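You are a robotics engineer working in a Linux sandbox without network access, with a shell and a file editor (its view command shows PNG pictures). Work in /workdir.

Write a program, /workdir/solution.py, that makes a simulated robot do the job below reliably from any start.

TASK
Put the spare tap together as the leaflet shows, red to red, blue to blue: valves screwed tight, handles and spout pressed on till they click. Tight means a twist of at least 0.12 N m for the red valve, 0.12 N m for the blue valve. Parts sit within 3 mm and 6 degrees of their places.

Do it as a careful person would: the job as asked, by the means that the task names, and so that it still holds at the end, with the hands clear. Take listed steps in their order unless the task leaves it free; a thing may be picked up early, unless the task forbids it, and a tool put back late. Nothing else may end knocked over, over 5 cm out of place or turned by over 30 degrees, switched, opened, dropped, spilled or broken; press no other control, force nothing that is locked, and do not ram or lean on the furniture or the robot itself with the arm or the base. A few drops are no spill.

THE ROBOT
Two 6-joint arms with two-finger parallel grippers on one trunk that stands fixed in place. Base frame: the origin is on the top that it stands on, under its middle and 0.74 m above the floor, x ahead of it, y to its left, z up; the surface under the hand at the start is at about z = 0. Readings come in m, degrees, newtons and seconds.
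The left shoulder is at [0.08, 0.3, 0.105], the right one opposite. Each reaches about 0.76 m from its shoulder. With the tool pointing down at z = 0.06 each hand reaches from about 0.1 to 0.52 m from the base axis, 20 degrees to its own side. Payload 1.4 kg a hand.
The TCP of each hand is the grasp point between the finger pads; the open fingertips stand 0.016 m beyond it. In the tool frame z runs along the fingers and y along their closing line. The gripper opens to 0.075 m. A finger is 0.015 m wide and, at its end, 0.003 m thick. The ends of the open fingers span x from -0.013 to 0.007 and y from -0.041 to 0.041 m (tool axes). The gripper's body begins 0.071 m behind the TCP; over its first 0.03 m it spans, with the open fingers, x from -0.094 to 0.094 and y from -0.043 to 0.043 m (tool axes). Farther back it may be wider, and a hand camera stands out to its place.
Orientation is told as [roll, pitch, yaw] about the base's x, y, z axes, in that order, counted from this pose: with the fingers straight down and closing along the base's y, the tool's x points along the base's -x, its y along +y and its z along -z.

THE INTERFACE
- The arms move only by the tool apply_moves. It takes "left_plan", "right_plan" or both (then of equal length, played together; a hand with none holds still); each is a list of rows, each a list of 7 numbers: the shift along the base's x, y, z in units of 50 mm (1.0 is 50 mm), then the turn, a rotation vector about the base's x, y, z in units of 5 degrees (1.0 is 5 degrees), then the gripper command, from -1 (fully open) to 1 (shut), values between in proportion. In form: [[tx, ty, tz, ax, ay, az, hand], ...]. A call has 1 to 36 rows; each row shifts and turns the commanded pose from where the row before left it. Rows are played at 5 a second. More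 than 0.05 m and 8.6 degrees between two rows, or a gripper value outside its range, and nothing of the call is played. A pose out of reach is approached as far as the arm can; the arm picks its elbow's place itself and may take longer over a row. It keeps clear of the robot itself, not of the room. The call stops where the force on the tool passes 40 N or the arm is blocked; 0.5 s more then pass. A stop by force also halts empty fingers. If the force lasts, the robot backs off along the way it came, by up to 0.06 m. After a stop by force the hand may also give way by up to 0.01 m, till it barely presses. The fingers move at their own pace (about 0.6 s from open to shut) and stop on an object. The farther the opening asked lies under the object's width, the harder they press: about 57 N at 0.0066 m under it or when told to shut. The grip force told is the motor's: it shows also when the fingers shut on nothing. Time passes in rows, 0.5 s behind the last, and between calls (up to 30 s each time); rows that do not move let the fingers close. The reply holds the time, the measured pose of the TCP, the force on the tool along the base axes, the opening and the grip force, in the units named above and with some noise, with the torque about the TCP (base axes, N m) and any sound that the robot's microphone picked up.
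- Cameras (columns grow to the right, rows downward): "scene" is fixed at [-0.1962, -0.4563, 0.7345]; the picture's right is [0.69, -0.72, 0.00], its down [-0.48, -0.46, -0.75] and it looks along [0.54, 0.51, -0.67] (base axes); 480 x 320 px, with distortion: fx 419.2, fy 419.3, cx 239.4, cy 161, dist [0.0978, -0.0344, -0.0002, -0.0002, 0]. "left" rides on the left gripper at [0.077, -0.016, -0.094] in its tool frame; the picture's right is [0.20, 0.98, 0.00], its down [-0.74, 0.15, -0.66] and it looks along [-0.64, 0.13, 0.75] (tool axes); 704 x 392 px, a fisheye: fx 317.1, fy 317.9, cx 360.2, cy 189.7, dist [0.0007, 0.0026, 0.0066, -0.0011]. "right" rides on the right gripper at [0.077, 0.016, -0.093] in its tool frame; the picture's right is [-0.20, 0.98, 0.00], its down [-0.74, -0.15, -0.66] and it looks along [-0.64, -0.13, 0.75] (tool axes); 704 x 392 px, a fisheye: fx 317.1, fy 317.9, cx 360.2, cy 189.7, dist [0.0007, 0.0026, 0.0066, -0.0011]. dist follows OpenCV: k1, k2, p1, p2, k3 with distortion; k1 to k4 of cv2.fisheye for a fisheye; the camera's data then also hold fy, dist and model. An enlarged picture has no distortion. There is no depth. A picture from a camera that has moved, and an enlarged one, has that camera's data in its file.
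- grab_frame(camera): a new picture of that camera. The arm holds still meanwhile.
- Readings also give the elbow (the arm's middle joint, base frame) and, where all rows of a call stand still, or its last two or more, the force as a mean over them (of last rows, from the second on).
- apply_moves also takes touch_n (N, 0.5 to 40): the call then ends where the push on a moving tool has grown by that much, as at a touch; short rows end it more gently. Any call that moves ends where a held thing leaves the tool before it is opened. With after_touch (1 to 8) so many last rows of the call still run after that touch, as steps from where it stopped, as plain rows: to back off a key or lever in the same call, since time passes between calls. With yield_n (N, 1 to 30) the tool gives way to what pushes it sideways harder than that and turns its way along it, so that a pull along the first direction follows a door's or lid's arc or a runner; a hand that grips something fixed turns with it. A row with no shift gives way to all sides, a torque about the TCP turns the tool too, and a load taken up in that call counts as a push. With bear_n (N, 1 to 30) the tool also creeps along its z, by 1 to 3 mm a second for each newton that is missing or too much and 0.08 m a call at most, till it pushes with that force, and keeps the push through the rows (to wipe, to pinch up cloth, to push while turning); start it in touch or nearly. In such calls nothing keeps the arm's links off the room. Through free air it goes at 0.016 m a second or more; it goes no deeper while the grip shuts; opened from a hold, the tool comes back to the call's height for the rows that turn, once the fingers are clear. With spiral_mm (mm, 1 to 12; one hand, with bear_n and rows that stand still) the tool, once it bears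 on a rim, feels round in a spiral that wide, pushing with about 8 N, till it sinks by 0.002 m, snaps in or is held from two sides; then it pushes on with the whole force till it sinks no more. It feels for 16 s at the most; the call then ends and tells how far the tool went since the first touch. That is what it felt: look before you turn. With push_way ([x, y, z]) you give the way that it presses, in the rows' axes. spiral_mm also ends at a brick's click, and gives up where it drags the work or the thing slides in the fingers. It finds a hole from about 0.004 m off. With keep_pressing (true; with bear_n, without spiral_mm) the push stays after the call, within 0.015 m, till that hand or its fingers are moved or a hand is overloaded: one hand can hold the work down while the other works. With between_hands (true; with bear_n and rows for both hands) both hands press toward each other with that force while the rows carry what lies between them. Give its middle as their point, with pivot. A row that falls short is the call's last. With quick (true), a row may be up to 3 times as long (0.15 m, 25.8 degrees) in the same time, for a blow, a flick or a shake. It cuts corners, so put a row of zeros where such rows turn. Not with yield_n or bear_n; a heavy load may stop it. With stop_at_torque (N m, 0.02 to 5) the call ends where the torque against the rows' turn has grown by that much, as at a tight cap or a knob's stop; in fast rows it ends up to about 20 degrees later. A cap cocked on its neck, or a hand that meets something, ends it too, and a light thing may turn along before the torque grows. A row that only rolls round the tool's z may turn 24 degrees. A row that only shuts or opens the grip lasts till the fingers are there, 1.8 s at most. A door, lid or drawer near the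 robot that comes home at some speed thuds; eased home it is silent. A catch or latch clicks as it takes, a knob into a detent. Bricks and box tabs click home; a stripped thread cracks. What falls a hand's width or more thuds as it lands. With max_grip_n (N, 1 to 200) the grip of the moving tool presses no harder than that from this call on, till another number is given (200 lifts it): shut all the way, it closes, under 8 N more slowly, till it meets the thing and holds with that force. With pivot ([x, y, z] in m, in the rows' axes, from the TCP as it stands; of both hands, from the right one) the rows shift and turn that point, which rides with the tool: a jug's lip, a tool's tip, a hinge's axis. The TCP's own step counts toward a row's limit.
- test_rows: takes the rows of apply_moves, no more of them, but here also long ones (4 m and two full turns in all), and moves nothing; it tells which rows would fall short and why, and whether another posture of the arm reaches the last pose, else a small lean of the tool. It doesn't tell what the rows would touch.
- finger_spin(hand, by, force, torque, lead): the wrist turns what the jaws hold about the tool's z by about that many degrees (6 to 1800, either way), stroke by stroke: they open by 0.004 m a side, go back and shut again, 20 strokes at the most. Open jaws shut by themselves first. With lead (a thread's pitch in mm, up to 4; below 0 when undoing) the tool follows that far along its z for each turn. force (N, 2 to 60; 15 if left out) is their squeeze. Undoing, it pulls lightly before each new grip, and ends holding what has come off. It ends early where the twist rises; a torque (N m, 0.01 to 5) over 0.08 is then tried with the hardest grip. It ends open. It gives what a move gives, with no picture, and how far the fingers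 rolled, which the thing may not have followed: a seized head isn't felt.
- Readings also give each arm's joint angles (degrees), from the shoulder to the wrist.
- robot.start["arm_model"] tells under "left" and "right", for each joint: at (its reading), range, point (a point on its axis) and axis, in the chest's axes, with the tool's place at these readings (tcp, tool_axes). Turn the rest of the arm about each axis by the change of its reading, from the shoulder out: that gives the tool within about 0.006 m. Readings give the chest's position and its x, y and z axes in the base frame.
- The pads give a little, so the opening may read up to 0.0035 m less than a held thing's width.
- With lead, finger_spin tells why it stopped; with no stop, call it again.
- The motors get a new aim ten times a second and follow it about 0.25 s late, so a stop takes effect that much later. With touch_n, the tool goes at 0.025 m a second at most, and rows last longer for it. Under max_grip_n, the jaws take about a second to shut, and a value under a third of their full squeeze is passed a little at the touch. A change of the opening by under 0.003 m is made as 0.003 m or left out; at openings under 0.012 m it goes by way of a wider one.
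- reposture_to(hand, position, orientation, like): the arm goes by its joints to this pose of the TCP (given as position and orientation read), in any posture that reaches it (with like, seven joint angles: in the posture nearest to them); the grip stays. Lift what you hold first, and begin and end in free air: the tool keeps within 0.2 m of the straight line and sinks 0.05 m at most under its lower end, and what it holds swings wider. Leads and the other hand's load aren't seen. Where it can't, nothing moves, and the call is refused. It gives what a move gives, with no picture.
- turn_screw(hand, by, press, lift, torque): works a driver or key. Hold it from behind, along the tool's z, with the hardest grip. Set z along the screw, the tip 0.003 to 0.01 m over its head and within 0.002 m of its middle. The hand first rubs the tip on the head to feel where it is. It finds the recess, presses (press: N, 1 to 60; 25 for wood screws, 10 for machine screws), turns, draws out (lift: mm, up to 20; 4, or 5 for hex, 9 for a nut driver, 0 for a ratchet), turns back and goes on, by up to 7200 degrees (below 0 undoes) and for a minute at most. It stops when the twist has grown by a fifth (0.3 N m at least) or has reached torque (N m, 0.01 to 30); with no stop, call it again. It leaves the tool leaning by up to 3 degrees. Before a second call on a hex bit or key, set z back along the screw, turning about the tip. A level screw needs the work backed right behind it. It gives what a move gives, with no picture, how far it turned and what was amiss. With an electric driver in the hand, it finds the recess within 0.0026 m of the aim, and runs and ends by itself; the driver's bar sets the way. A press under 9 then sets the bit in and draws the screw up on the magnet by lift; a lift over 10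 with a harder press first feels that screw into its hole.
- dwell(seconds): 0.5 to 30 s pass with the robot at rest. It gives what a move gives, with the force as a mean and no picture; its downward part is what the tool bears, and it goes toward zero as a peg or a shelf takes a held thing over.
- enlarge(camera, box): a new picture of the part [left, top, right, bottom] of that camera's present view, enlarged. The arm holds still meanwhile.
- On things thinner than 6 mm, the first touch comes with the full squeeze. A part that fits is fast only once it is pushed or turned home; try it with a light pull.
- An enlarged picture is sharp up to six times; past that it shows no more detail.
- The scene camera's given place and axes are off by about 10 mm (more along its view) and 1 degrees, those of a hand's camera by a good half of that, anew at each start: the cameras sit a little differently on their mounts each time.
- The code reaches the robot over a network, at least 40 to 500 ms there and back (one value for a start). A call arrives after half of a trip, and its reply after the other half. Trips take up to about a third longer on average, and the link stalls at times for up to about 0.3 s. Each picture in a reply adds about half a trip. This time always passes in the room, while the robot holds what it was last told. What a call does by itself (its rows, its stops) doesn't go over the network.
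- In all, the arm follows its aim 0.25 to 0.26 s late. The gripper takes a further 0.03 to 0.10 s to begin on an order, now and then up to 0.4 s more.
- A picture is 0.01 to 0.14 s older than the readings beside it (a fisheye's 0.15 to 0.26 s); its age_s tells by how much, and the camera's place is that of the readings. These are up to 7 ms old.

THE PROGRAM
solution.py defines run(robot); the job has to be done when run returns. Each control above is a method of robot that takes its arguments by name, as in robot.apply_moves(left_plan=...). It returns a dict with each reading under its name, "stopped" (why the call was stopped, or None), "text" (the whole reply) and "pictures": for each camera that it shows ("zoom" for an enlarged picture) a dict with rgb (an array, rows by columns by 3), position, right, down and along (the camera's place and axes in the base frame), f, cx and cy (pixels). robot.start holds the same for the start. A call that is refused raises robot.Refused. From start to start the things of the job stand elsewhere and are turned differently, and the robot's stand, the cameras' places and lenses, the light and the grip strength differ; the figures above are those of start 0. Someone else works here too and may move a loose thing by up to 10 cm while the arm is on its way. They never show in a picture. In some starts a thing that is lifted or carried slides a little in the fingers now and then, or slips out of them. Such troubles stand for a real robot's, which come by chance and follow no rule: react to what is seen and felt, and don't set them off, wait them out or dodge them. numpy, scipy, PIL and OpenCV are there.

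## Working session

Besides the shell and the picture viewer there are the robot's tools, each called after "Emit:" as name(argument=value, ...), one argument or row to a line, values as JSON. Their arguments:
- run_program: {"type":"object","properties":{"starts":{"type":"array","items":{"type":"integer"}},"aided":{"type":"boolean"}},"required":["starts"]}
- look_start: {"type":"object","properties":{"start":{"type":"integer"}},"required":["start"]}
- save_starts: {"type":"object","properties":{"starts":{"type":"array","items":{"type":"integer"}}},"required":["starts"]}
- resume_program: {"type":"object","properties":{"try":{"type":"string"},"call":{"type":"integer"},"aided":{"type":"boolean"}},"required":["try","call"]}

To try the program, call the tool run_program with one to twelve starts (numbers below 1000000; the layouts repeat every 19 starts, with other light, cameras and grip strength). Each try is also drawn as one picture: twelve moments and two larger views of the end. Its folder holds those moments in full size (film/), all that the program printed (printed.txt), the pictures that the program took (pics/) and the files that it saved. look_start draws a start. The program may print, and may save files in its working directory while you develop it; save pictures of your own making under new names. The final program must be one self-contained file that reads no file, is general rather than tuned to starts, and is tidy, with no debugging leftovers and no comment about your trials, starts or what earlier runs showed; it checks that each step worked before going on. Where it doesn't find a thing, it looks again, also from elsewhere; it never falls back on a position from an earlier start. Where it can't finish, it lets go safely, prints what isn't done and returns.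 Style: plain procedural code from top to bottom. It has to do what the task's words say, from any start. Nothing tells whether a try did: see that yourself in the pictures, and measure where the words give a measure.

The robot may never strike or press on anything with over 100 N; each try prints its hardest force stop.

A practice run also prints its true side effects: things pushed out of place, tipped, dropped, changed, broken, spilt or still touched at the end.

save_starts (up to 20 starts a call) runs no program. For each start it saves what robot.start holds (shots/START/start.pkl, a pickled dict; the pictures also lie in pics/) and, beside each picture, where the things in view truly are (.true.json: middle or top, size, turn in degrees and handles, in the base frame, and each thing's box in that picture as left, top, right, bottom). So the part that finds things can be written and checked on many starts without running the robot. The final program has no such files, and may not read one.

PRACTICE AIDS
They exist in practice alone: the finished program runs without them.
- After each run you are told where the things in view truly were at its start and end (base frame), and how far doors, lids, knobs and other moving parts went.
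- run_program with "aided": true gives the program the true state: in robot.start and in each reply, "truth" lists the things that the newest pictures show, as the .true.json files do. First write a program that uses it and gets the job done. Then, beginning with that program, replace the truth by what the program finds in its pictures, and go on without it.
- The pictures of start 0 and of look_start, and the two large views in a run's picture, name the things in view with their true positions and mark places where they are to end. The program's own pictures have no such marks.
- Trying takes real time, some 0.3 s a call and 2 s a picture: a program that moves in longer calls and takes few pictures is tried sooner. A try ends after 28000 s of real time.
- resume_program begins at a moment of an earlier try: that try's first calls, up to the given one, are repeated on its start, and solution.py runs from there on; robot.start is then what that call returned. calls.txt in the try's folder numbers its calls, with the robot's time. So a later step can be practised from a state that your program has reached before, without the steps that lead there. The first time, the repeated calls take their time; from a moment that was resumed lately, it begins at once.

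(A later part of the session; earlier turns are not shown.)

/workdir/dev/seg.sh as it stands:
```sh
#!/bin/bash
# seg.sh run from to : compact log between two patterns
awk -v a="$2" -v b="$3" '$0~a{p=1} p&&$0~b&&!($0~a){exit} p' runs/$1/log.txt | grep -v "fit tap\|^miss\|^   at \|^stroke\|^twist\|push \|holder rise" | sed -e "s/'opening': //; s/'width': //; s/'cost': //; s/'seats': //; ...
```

```bash
cd /workdir && dev/seg.sh 032_start7 "mark tossed_blue_shroud" "mark on_blue_shroud" 150 | grep -v "^ d[0-9]* [a-z]* q=0.[5-9]" | head -70; echo; dev/seg.sh 032_start16 "mark tossed_red_valve" "mark on_red_valve" 200 | grep -v "^ d[0-9]* [a-z]* q=0.[6-9]" | head -50
```

```text
== mark tossed_blue_shroud call 490 t 852.3
 d226 shroud q=0.34 n=268 [ 0. -0. -0. 0. 0. -0.]
likeliest blue shroud [0.34 0.19 0.18 0.15 0.12 0.1 0.07 0.07 0.06 0.06 0.06 0.06] [269.08 249.99 11.08] [0.06 0.07 1. ]
likeliest blue shroud [0.67 0.67 0.67 0.67 0.67 0.67 0.38 0.38 0.37 0.33 0.32 0.32] [266.79 254.62 8.69] [ 0. -0. -1.]
blue shroud {0.06, 0.03, 0.0, False, 0.02, 'left', 'to_seat': False} [0.71 0. 0.71] [0.17 0.17 0.03]
gap 0.03 0.03 [-1.3 0.4 0.4]
 d236 shroud q=0.25 n=547 [-1.5 0.2 0.1 0.4 0.1 -2.9]
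 #521 left {} F [1.3, -0.2, -0.6] gap 0.0 | stopped in row 4 (left hand): the held thing left the tool
!! blue shroud: the left hand met something
 d239 shroud q=0.25 n=270 [ 0. 0. 0. 0. 0. -0.]
likeliest blue shroud [0.25 0.17 0.16 0.16 0.15 0.12 0.12 0.11 0.11 0.11 0.1 0.1 ] [142.72 146.87 5.55] [0.11 0.02 0.99]
likeliest blue shroud [0.61 0.61 0.61 0.61 0.61 0.61 0.29 0.29 0.28 0.27 0.27 0.26] [136.01 144.72 12.49] [ 0.01 0.01 -1. ]
blue shroud {0.06, 0.03, 0.0, False, 0.02, 'right', 'to_seat': False} [0.71 0. 0.71] [ 0.21 -0.39 0.03]
gap 0.03 0.03 [0.3 0.5 0. ]
 d250 shroud q=0.48 n=532 [ 0.5 -0.5 -0.3 -0.8 -0.1 -5.8]
put down [ 2.75 0.11 -0.37 -0.17 -0.16 -0.04]
 d252 shroud q=0.21 n=257 [ 0. -0. 0. -0. -0. 0.]
likeliest blue shroud [0.21 0.2 0.19 0.19 0.19 0.18 0.17 0.15 0.15 0.14 0.12 0.1 ] [ 186.37 -431.77 11.39] [ 0.01 -0.03 1. ]
likeliest blue shroud [0.69 0.69 0.69 0.69 0.69 0.69 0.3 0.29 0.29 0.29 0.29 0.29] [ 183.45 -433.17 13.73] [-0.02 -0.01 -1. ]
blue shroud {0.06, 0.03, 0.0, False, 0.02, 'right', 'to_seat': False} [0.71 0. 0.71] [ 0.21 -0.39 0.03]
 d256 shroud q=0.32 n=595 [-1.5 -0.2 0.9 0.4 -0.6 -0.1]
!! blue shroud: the blue shroud isn't where it was
 d259 shroud q=0.42 n=79 [ 0.8 1.1 -7.6 -0.4 0.3 0.9]
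blue shroud {0.06, 0.03, 0.0, False, 0.00, 'right', 'to_seat': False} [0.71 0. 0.71] [ 0.21 -0.39 0.03]
 d265 shroud q=0.34 n=619 [ 0.2 -1.2 0.2 -1.5 -0.4 -3.2]
gap 0.03 0.03 [0.5 0.5 4.3]
 d267 shroud q=0.41 n=497 [-1.7 0.7 0.1 0.5 0.3 1.7]
 d269 shroud q=0.38 n=544 [ 6.5 -0.7 -0.1 0.1 0. 3.9]
put down [ 1.47 -1.38 -0.63 0.09 -0.08 0.05]
likeliest blue shroud [0.66 0.66 0.66 0.66 0.66 0.66 0.34 0.33 0.33 0.27 0.26 0.26] [ 200.83 -415.56 11.09] [ 0.01 0.01 -1. ]
blue shroud {0.06, 0.03, 0.0, False, 0.01, 'right', 'to_seat': False} [0.71 0. 0.71] [ 0.21 -0.39 0.03]
 d274 shroud q=0.35 n=626 [ 0.1 -0.8 0.4 -1.7 0.3 9.2]
gap 0.03 0.03 [ 0. -0.1 -0.6]
 #629 right {} F [0.1, 0.0, -0.2] gap 0.0 | stopped in row 5 (right hand): the held thing left the tool
!! blue shroud: the blue shroud has slipped from the fingers
likeliest blue shroud [0.68 0.68 0.68 0.68 0.68 0.68 0.68 0.27 0.26 0.24 0.24 0.24] [ 201.39 -417.79 14.31] [ 0. 0.01 -1. ]
blue shroud {0.06, 0.03, 0.0, False, 0.02, 'right', 'to_seat': False} [0.71 0. 0.71] [ 0.21 -0.39 0.03]
 d276 shroud q=0.47 n=151 [ 0.4 0.1 1.1 -0.8 0.2 0.8]
 d279 shroud q=0.35 n=625 [ 0.5 -0.9 1.4 0.2 -1.9 0.2]
gap 0.03 0.03 [-0.7 0. 0.3]
 d281 shroud q=0.42 n=487 [-0.4 0.9 0.2 -1.1 0.1 -5.2]
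 d283 shroud q=0.45 n=494 [-1. 0.4 -0.1 -1. -0.2 -3.5]
put down [ 2.26 1.24 -0.33 -0.06 0.15 0.22]
likeliest blue shroud [0.65 0.65 0.65 0.65 0.65 0.65 0.39 0.37 0.35 0.35 0.29 0.29] [ 183.57 -410.31 11.16] [-0.04 0.03 -1. ]
blue shroud {0.06, 0.03, 0.0, False, 0.00, 'right', 'to_seat': False} [-0.64 0. 0.77] [ 0.31 -0.39 0.03]
 d285 shroud q=0.47 n=108 [-3.2 -1.5 -0.2 -0. -0.1 0.3]
gap 0.03 0.03 [-0.4 0.6 -0.9]
put down [-2.93 0.13 -0.05 -0.09 -0.48 -0.03]
likeliest blue shroud [0.66 0.65 0.36 0.33 0.31 0.16 0.15 0.15 0.14 0.14 0.14 0.14] [ 318.3 -395.37 17.89] [-1. 0.01 -0.02]
blue shroud {0.06, 0.03, 0.0, False, 0.84, 'right', 'to_seat': False} [-0.97 0. -0.26] [ 0.32 -0.39 0.01]
 d295 shroud q=0.40 n=151 [-0.9 -1.2 -2.5 -1.3 -1. 0.2]
 d296 shroud q=0.46 n=598 [ 0.4 -0.3 0.2 0.6 0.5 -0.4]
 d297 shroud q=0.44 n=162 [ 2.2 -1. -9.5 -0.3 -0.2 2.5]
 d298 shroud q=0.31 n=642 [-0.8 0.5 7. -1.4 -1. -1.5]
!! blue shroud: the blue shroud isn't where it was
 d300 shroud q=0.29 n=79 [-4.1 2. -1.1 -0.1 -0.5 1.3]
blue shroud {0.06, 0.03, 0.0, False, 0.84, 'right', 'to_seat': False} [-0.97 0. -0.26] [ 0.32 -0.39 0.01]
 d303 shroud q=0.42 n=153 [ 0.9 1.1 -0.7 -1.8 -1.3 1.2]
 d304 shroud q=0.46 n=595 [ 0.3 -0.4 0.5 0.4 0.3 -0.8]
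 d305 shroud q=0.42 n=171 [ 0.2 -0.8 -2.1 -1. -0.7 -0.1]
 d306 shroud q=0.48 n=644 [-0.3 1. 2.3 1.1 0.8 0.1]
gap 0.03 0.03 [0.4 1.2 0. ]
 d308 shroud q=0.44 n=491 [-0.9 0.6 0.1 1.8 0.9 -2.3]
 d310 shroud q=0.46 n=491 [-3.8 0.8 -1.3 1.8 1.7 0.7]
put down [-2.15 -0.5 1.39 0.14 -0.41 0.04]
likeliest blue shroud [0.68 0.68 0.68 0.68 0.68 0.68 0.68 0.25 0.24 0.24 0.24 0.24] [ 316.36 -377.16 13.15] [-0.01 0.03 1. ]
blue shroud {0.06, 0.03, 0.0, True, 1.46, 'right', 'to_seat': True} [ 0. 0. -1.] [ 0.28 -0.09 0.08]
gap 0.03 0.03 [ 0.5 -0.2 -0.6]
 d316 shroud q=0.47 n=88 [-0.1 -0.5 0.1 0.9 1.1 -0.8]
== mark lined_blue_shroud call 764 t 1397.7

== mark tossed_red_valve call 310 t 754.5
likeliest red valve [0.78 0.36 0.33 0.33 0.33 0.32 0.3 0.3 0.3 0.29 0.29 0.29] [247.11 188.06 36.23] [-0.99 0. -0.13]
 d140 handle q=0.50 n=147 [ 1. -0.4 -3.4 -0.1 0.1 2.2]
red valve {0.01, 0.00, 2.65, False, -4.40, 'left', 'to_seat': False} [-0.94 0. -0.34] [ 0.27 -0.16 0.02]
gap 0.00 0.00 [ 0.6 -0.1 0.9]
 #342 left {'bear_n': 2} F [0.2, -0.4, 0.8] gap 0.00 | 
put down [-0.66 1.32 -1.2 -0.24 0.64 0.47]
red valve {0.04, 0.02, 0.02, True, 1.80, 'left', 'to_seat': True} [ 0.82 0. -0.57] [0.29 0.21 0.06]
 #355 left {} F [0.0, -0.4, 0.6] gap 0.04 | left hand out of reach, approached as far as the arm can: row 2 (row 2: the arm would meet the robot's body; short by 0.01 m and 1.0 degrees)
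!! red valve: the left hand met something
red valve {0.04, 0.02, 0.20, True, 1.42, 'right', 'to_seat': True} [-0.94 0. -0.34] [0.29 0.21 0.06]
gap 0.02 0.02 [-2.3 -0.6 6.3]
!! red valve: the red valve can't be lined up with its place
 #417 right {'bear_n': 2} F [-0.9, 1.5, 3.1] gap 0.02 | 
put down [-3.09 -0.08 -3.48 0.01 0.91 0.23]
red valve {0.04, 0.02, 0.02, True, 1.76, 'left', 'to_seat': True} [ 0.82 0. -0.57] [0.29 0.21 0.06]
gap 0.02 0.02 [-0.4 -0.5 0. ]
== mark lined_red_valve call 450 t 1114.4
 #451 left {'bear_n': 4} F [-0.4, 3.8, 4.2] gap 0.02 | 
```

```bash
cd /workdir && grep -n -B6 -A6 "passed its limit" runs/032_start16/log.txt | cut -c1-220; grep -B22 "can't be lined" runs/032_start16/log.txt | grep "^miss\|^gap" | cut -c1-200; dev/seg.sh 032_start12 "mark tossed_blue_shroud" "mark on_blue_shroud" 150 | grep -v "^ d[0-9]* [a-z]* q=0.[5-9]" | head -40
```

```text
206-   d130 fit valve q=0.70 n=660 moved [-4.2  1.6 -0.9  0.6 -0.1  0.5]
207-toss red valve 20 0.1 0.19174315041570666
208-   d131 fit valve q=0.71 n=222 moved [ 0.  -2.9 -3.8  0.7  0.5 28.4]
209-   d132 fit valve q=0.70 n=581 moved [-1.2  1.3  0.1 -1.  -0.7  1.6]
210-   d133 fit valve q=0.73 n=253 moved [ 2.4 -1.6 -0.3  0.9  1.3 29.6]
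211-   d134 fit valve q=0.69 n=594 moved [-1.8  2.5  0.7 -1.4 -0.9  0.4]
212:   #304 left {'max_grip_n': 200} F [1.5, -0.3, -0.1] gap 0.0224 | stopped in row 1 (left hand): the force on the tool passed its limit at 40 N (the readings are from after the stop)
213-gap 0.0224 0.019 [ 1.5 -0.3 -0.1]
214-   d135 fit valve q=0.65 n=248 moved [ 0.   4.8  3.8 -0.8 -5.  23.5]
215-   d136 fit valve q=0.67 n=513 moved [-0.3 -0.3 -0.8  2.   3.8 -3.7]
216-   #308 left {} F [0.4, -0.3, 0.1] gap 0.0182 | the left forearm leant on something, up to 17 N
217-   #309 left {} F [1.0, 0.6, 0.7] gap 0.0749 | the left forearm leant on something, up to 12 N
218-!! tossed red valve 20 True
miss [-3.54  2.5  17.01 -0.2   0.87 -0.05]
miss [ 0.96 -1.43 -0.47  0.2   0.74 -0.19]
miss [ 1.01 -0.78 -0.74 -0.09  0.87  0.14]
miss [ 1.26 -0.37 -0.29  0.07  0.76 -0.25]
miss [ 0.17 -0.23  1.42 -0.93 -5.81  0.18]
miss [-2.87  1.4  -2.32  0.35  2.86  0.32]
== mark tossed_blue_shroud call 464 t 915.8
 d190 shroud q=0.36 n=511 [ 0. -0. 0. -0. 0. 0.]
likeliest blue shroud [0.36 0.16 0.15 0.15 0.14 0.14 0.14 0.14 0.13 0.13 0.13 0.12] [231.53 419.44 15. ] [-1. -0. -0.04]
!! blue shroud: no camera gets near enough
!! blue shroud: no camera gets near enough
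 d197 shroud q=0.22 n=288 [ 0. -0. 0. 0. 0. 0.]
likeliest blue shroud [0.22 0.21 0.21 0.2 0.2 0.19 0.18 0.18 0.18 0.18 0.18 0.17] [329.2 132.63 21.62] [-1. -0.01 -0.05]
 d202 shroud q=0.42 n=355 [ 0. 0. 0. 0. -0. -0.]
likeliest blue shroud [0.42 0.38 0.28 0.18 0.17 0.17 0.17 0.17 0.16 0.16 0.16 0.16] [226.9 426.28 22.28] [-1. -0. 0.]
!! blue shroud: the blue shroud is nowhere to be seen
 d206 shroud q=0.30 n=331 [ 0. 0. -0. -0. 0. 0.]
likeliest blue shroud [0.3 0.3 0.27 0.22 0.21 0.21 0.19 0.18 0.18 0.17 0.17 0.17] [226.2 429.01 21.19] [-1. -0. -0.01]
 d207 shroud q=0.48 n=305 [0. 0. 0. 0. 0. 0.]
likeliest blue shroud [0.48 0.43 0.38 0.18 0.15 0.14 0.14 0.14 0.13 0.13 0.13 0.13] [226.6 426.46 14.86] [-1. -0. -0.05]
blue shroud {0.06, 0.03, 0.0, False, 0.27, 'left', 'to_seat': False} [ 1. 0. -0.09] [0.17 0.44 0.04]
gap 0.03 0.03 [ 0. 0.5 -0.2]
put down [ 2.44 0.37 1.53 -0.05 -0.29 -0.04]
likeliest blue shroud [0.57 0.57 0.57 0.57 0.57 0.57 0.57 0.22 0.22 0.21 0.21 0.2 ] [184.88 421.03 16.49] [-0. -0.01 1. ]
blue shroud {0.06, 0.03, 0.08, True, 1.45, 'left', 'to_seat': True} [ 0.17 0. -0.98] [0.29 0.1 0.08]
gap 0.03 0.03 [-0.1 0.1 0.6]
== mark lined_blue_shroud call 594 t 1256.0
 #595 left {'bear_n': 4} F [-1.2, -1.7, 9.7] gap 0.03 | 
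```

```bash
cd /workdir; wc -l src/*.py; ls dev runs | head -120
```

```text
   147 src/a_geom.py
   113 src/b_models.py
    28 src/b_parts.py
   203 src/c_vision.py
   217 src/d_arm.py
   134 src/e_calib.py
   184 src/f_find.py
   383 src/g_plan.py
   212 src/h_act.py
   686 src/i_steps.py
    22 src/j_run.py
  2329 total
dev:
base.py
best_024.py
best_025.py
build.sh
cam.py
ed.py
env.py
exp1.py
exp10.py
exp11.py
exp2.py
exp3.py
exp4.py
exp5.py
exp6.py
exp7.py
exp8.py
exp9.py
final.sh
fit.py
hooks.py
mini.py
mont.py
new1.py
odd.py
old_parts.py
run_survey.py
seg.sh
sheet.py
src_ctx6
src_ctx8
t1.py
t10.py
t11.py
t12.py
t13.py
t14.py
t15.py
t16.py
t17.py
t18.py
t19.py
t2.py
t20.py
t21.py
t22.py
t23.py
t24.py
t25.py
t26.py
t27.py
t28.py
t29.py
t3.py
t30.py
t31.py
t32.py
t33.py
t34.py
t35.py
t36.py
t37.py
t38.py
t39.py
t4.py
t40.py
t41.py
t42.py
t43.py
t44.py
t5.py
t6.py
t7.py
t8.py
t9.py
util.py

runs:
002_start1
003_start1
004_start1
005_start1
006_start1
008_start0
008_start3
008_start4
009_start10
009_start5
009_start7
009_start8
010_start1
010_start11
010_start12
010_start13
010_start14
010_start15
010_start16
010_start17
010_start18
010_start2
010_start6
010_start9
011_start7
012_start7
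013_start7
014_start7
015_start7
016_start7
017_start7
017_start8
018_start7
018_start8
019_start2
019_start7
019_start8
020_start0
020_start5
020_start7
020_start8
```

```bash
cd /workdir; cat src/a_geom.py src/b_models.py src/b_parts.py
```

```text
from itertools import product

import cv2
import numpy as np
from scipy.optimize import least_squares
from scipy.spatial.transform import Rotation

MM = 1e-3
DEG = np.pi / 180
UP = np.array([0.0, 0.0, 1.0])
HANDS = ("left", "right")
SIDE = {"left": 1.0, "right": -1.0}
inv = np.linalg.inv
norm = np.linalg.norm


class Trouble(Exception):
    """A step did not work out."""


# ---------------------------------------------------------------- frames

def unit(v):
    v = np.asarray(v, float)
    return v / (norm(v, axis=-1, keepdims=True) + 1e-12)


def rot(v):
    return Rotation.from_rotvec(np.asarray(v, float)).as_matrix()


def rvec(R):
    return Rotation.from_matrix(R).as_rotvec()


def about(axis, angle):
    """Rotations about x, y or z (0, 1, 2) for any array of angles."""
    angle = np.asarray(angle, float)
    i, j = (axis + 1) % 3, (axis + 2) % 3
    R = np.zeros(angle.shape + (3, 3))
    R[..., axis, axis] = 1
    R[..., i, i] = R[..., j, j] = np.cos(angle)
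    R[..., j, i] = np.sin(angle)
    R[..., i, j] = -np.sin(angle)
    return R


def frame(p=(0, 0, 0), R=np.eye(3)):
    p, R = np.asarray(p, float), np.asarray(R, float)
    T = np.zeros(np.broadcast_shapes(p.shape[:-1], R.shape[:-2]) + (4, 4))
    T[..., :3, :3], T[..., :3, 3], T[..., 3, 3] = R, p, 1
    return T


def flat(x, y, yaw=0.0, z=0.0):
    return frame(np.stack(np.broadcast_arrays(x, y, z), -1), about(2, yaw))


def apply(T, X):
    X = np.asarray(X, float)
    if T.ndim == 2:
        return X @ T[:3, :3].T + T[:3, 3]
    return X @ np.swapaxes(T[..., :3, :3], -1, -2) + T[..., None, :3, 3]


def twist(x):
    return frame(x[:3], rot(x[3:]))


def untwist(T):
    return np.concatenate([T[..., :3, 3], rvec(T[..., :3, :3])], -1)


def shifted(T, d):
    return frame(T[..., :3, 3] + d, T[..., :3, :3])


def raised(T, height):
    return shifted(T, UP * height)


def backed(T, distance):
    return T @ frame([0, 0, -distance])


def apart(A, B):
    return norm(A[:3, 3] - B[:3, 3])


def yaw_of(T):
    return np.arctan2(T[..., 1, 0], T[..., 0, 0])


def wrap(angle, period=2 * np.pi):
    return (angle + period / 2) % period - period / 2


def swing(a, b):
    """The smallest rotation that takes direction a to direction b."""
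    axis = np.cross(unit(a), unit(b))
    return rot(unit(axis) * np.arctan2(norm(axis), unit(a) @ unit(b)))


def angle_between(a, b):
    return np.arccos(np.clip((unit(a) * unit(b)).sum(-1), -1, 1))


# ---------------------------------------------------------------- cameras

def camera_of(picture):
    u, _, vt = np.linalg.svd(np.array([picture["right"], picture["down"], picture["along"]], float).T)
    return {"T": frame(picture["position"], u @ vt), "rgb": np.asarray(picture["rgb"]),
            "f": np.array([picture["f"], picture.get("fy", picture["f"])]),
            "c": np.array([picture["cx"], picture["cy"]]),
            "fisheye": picture.get("model") == "fisheye",
            "dist": np.array(picture.get("dist", [0] * 4), float)}


def stretch(cam, t):
    k, s = cam["dist"], t * t
    if cam["fisheye"]:
        return 1 + s * (k[0] + s * (k[1] + s * (k[2] + s * k[3])))
    s = np.minimum(s, 1.5)
    return 1 + s * (k[0] + s * k[1])


def project(cam, X):
    Y = (X - cam["T"][:3, 3]) @ cam["T"][:3, :3]
    r = np.hypot(Y[..., 0], Y[..., 1]) + 1e-12
    t = np.arctan2(r, Y[..., 2]) if cam["fisheye"] else r / np.maximum(Y[..., 2], 1e-4)
    return Y[..., :2] * (t * stretch(cam, t) / r)[..., None] * cam["f"] + cam["c"]


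def rays(cam, uv):
    m = (np.asarray(uv, float) - cam["c"]) / cam["f"]
    d = t = norm(m, axis=-1) + 1e-12
    for _ in range(6):
        t = d / stretch(cam, t)
    t = t if cam["fisheye"] else np.arctan(t)
    return np.concatenate([m * (np.sin(t) / d)[..., None], np.cos(t)[..., None]], -1) @ cam["T"][:3, :3].T


def on_level(cam, uv, z):
    eye, r = cam["T"][:3, 3], rays(cam, uv)
    return eye + r * ((z - eye[2]) / np.minimum(r[..., 2], -1e-3))[..., None]


# ---------------------------------------------------------------- shapes (drawn in mm)

def lathe(at, profile, rings=None, R=np.eye(3)):
    """A turned solid from (radius, height) pairs; rings are the circles that show as edges."""
    return {"kind": "lathe", "T": frame(np.array(at) * MM, R), "profile": np.array(profile, float) * MM,
            "rings": np.array(profile if rings is None else rings, float).reshape(-1, 2) * MM}


def box(at, half, R=np.eye(3)):
    return {"kind": "box", "T": frame(np.array(at) * MM, R), "half": np.array(half, float) * MM}


def hexagon(apothem, bottom, top):
    return {"kind": "hexagon", "T": frame([0, 0, (bottom + top) / 2 * MM]), "apothem": apothem * MM, "half": (top - bottom) / 2 * MM}


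def wire(points):
    return {"kind": "wire", "T": np.eye(4), "points": np.array(points, float) * MM}


def bow(at, radius, tube):
    """The upper half of a ring that stands in the x-z plane."""
    return {"kind": "bow", "T": frame(np.array(at) * MM), "radius": radius * MM, "tube": tube * MM}


def placed(model, T):
    return [{**solid, "T": T @ solid["T"]} for solid in model]


def inside(model, X, skin=0.3 * MM):
    hit = np.zeros(X.shape[:-1], bool)
    for solid in model:
        Y = (X - solid["T"][:3, 3]) @ solid["T"][:3, :3]
        x, y, z = np.moveaxis(Y, -1, 0)
        if solid["kind"] == "box":
            hit |= (np.abs(Y) < solid["half"] - skin).all(-1)
        elif solid["kind"] == "lathe":
            r, h = solid["profile"].T
            hit |= (z > h[0] + skin) & (z < h[-1] - skin) & (np.hypot(x, y) < np.interp(z, h, r) - skin)
        elif solid["kind"] == "hexagon":
            hit |= (np.abs(z) < solid["half"] - skin) & (np.maximum(np.abs(y), 0.866 * np.abs(x) + np.abs(y) / 2) < solid["apothem"] - skin)
        elif solid["kind"] == "bow":
            hit |= (z > 0) & (np.hypot(np.hypot(x, z) - solid["radius"], y) < solid["tube"] - skin)
    return hit


def outline(model, eye, step):
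    """Points and directions of all creases and silhouettes as seen from eye, hidden ones too."""
    points, ways = [], []

    def add(T, X, D):
        points.append(apply(T, X))
        ways.append(np.broadcast_to(D, X.shape) @ T[:3, :3].T)

    def line(T, a, b):
        n = max(1, round(norm(b - a) / step))
        add(T, a + (b - a) * (np.arange(n)[:, None] + 0.5) / n, unit(b - a))

    for solid in model:
        T = solid["T"]
        e = (eye - T[:3, 3]) @ T[:3, :3]
        if solid["kind"] == "box":
            for k in range(3):
                for corner in ((1, 1, 1), (1, 1, -1), (1, -1, 1), (1, -1, -1)):
                    a = np.roll(corner, k) * solid["half"]
                    line(T, a, a * np.roll((-1, 1, 1), k))
        elif solid["kind"] == "hexagon":
            corners = about(2, np.arange(7) * 60 * DEG) @ [solid["apothem"] / 0.866, 0, solid["half"]]
            for a, b in zip(corners[:-1], corners[1:]):
                line(T, a, b)
                line(T, a, a * [1, 1, -1])
        elif solid["kind"] == "wire":
            for a, b in zip(solid["points"][:-1], solid["points"][1:]):
                line(T, a, b)
        elif solid["kind"] == "bow":
            a = np.linspace(0, np.pi, max(8, int(np.pi * solid["radius"] / step)))
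            middle = np.c_[np.cos(a), 0 * a, np.sin(a)] * solid["radius"]
            along = np.c_[-np.sin(a), 0 * a, np.cos(a)]
            across = np.cross(along, e - middle)
            toward = np.cross(unit(across), along)
            lean = np.minimum(solid["tube"] / norm(across, axis=1, keepdims=True), 1)
            for s in (-1, 1):
                add(T, middle + solid["tube"] * (s * unit(across) * np.sqrt(1 - lean ** 2) + toward * lean), along)
        else:
            for r, z in solid["rings"]:
                a = np.linspace(0, 2 * np.pi, max(8, int(2 * np.pi * r / step)), endpoint=False)
                add(T, np.c_[r * np.cos(a), r * np.sin(a), 0 * a + z], np.c_[-np.sin(a), np.cos(a), 0 * a])
            for (r0, z0), (r1, z1) in zip(solid["profile"][:-1], solid["profile"][1:]):
                c = (r0 + (r1 - r0) / max(z1 - z0, 1e-6) * (e[2] - z0)) / (np.hypot(e[0], e[1]) + 1e-9)
                if z1 - z0 > 2 * MM and abs(c) < 1:
                    for a in np.arctan2(e[1], e[0]) + np.array([-1, 1]) * np.arccos(c):
                        line(T, about(2, a) @ [r0, 0, z0], about(2, a) @ [r1, 0, z1])
    return np.vstack(points), np.vstack(ways)


SIGHT_STEPS = np.r_[0.8, 1.5, np.arange(2.5, 20, 1.5), np.arange(20, 60, 3), np.arange(60, 170, 7)] * MM


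def in_sight(model, X, eye, steps=SIGHT_STEPS):
    return ~inside(model, X[:, None] + unit(eye - X)[:, None] * steps[:, None]).any(1)


def finger_edges(hand, gap):
    """The edges of the two fingers that stand out in the hand's own camera."""
    edges = []
    for s in (-1, 1):
        points = [(7.8, 20.8, -48.7), (7.4, 6.25, -12.8), (6, 2.1, 16), (6, 0, 16)]
        if gap > 0.01 and gap / 2 + s * SIDE[hand] * 0.016 > 0.012:
            points += [(-5.8, 0, 17), (-24.8, 0.3, -5), (-46.6, 1.8, -30)]
        edges.append(wire([(x, s * (y + gap / MM / 2), z) for x, y, z in points]))
    return edges


TAP_BOARD = np.array([45, 135, 22.5]) * MM
TAP = ([box((0, 0, 11.75), (45, 135, 10.75)),
        lathe((0, 0, 0), [(16, 31), (16, 81)], [(16, 81), (7.55, 81)]),
        lathe((0, 0, 46.1), [(9.8, -78), (9.8, 78)], [], about(0, 90 * DEG))]
       + [lathe((x, y, 22.5), [(4.4, 0), (4.4, 1.8)], [(4.4, 1.8)]) for x in (-32, 32) for y in (-122.2, 122.2)]
       + [lathe((0, y, 0), [(27, 22.5), (27, 25.7), (23.9, 30.3), (20, 30.31), (20, 75)],
                [(27, 25.7), (23.9, 30.3), (20, 75), (10.1, 75), (20.2, 60.7), (20.2, 69.5)]) for y in (-78, 78)])
VALVE = [lathe((0, 0, 0), [(7.7, 0), (9.25, 1.5), (9.25, 5.1)], [(7.7, 0), (9.25, 1.5)]),
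         lathe((0, 0, 0), [(9.5, 5.1), (9.5, 16.1)], [(9.5, 5.1)]),
         lathe((0, 0, 0), [(13.45, 16.1), (13.45, 19.2)]),
         hexagon(11, 19.2, 34.6),
         lathe((0, 0, 0), [(9, 34.6), (9, 37.3)], [(9, 35.4), (9, 37.1)]),
         lathe((0, 0, 0), [(3.8, 37.3), (3.8, 61.2), (3, 62)], [(3.8, 61.2)])]
SHROUD = [lathe((0, 0, 0), [(19.85, 0), (19.55, 11.5), (18.55, 19), (16.5, 25.3), (5.55, 27.4)], [(19.85, 0), (15.35, 0), (16.5, 25.3), (5.55, 27.4)])]
HANDLE = ([lathe((0, 0, 0), [(12, 0), (12, 23.7), (10.95, 24.8)], [(12, 0), (5.4, 0), (12, 15.35), (12, 23.7), (10.95, 24.8)]),
           lathe((0, 0, 0), [(9.5, 24.8), (9.5, 25.9), (8.5, 26.8)], [(9.5, 24.8), (8.5, 26.8)])]
          + [lathe((0, 0, 17.4), [(4.7, 10), (4.4, 18), (5.9, 22), (5.9, 25.3), (3, 28.5)], [], about(2, turn * DEG) @ about(1, 90 * DEG))
             for turn in (0, 90, 180, 270)])
SPOUT = [lathe((0, 0, 0), [(7, -23), (7, 0)], [(7, -23)]),
         lathe((0, 0, 0), [(14.1, 0), (14.1, 6), (11.5, 8.5)], [(14.1, 0), (14.1, 6)]),
         lathe((0, 0, 0), [(8.85, 8.5), (8.85, 82.8)], []),
         bow((50, 0, 82.8), 50, 8.85),
         lathe((100, 0, 0), [(10.35, 67), (10.35, 83.8)])]
HOLDER = [box((0, 0, 13.5), (100, 40, 13.5))] + [lathe((x, 0, 26.9), [(9, 0), (9, 0.1)], [(9, 0.1)]) for x in (5, 70)]
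FILTER_BLOCK = [box((0, 0, 12.5), (75, 35, 12.5))]
LEAFLET = [wire([(0, -209, 4), (0, 209, 4), (150, 209, 263), (150, -209, 263), (0, -209, 4)])]
```

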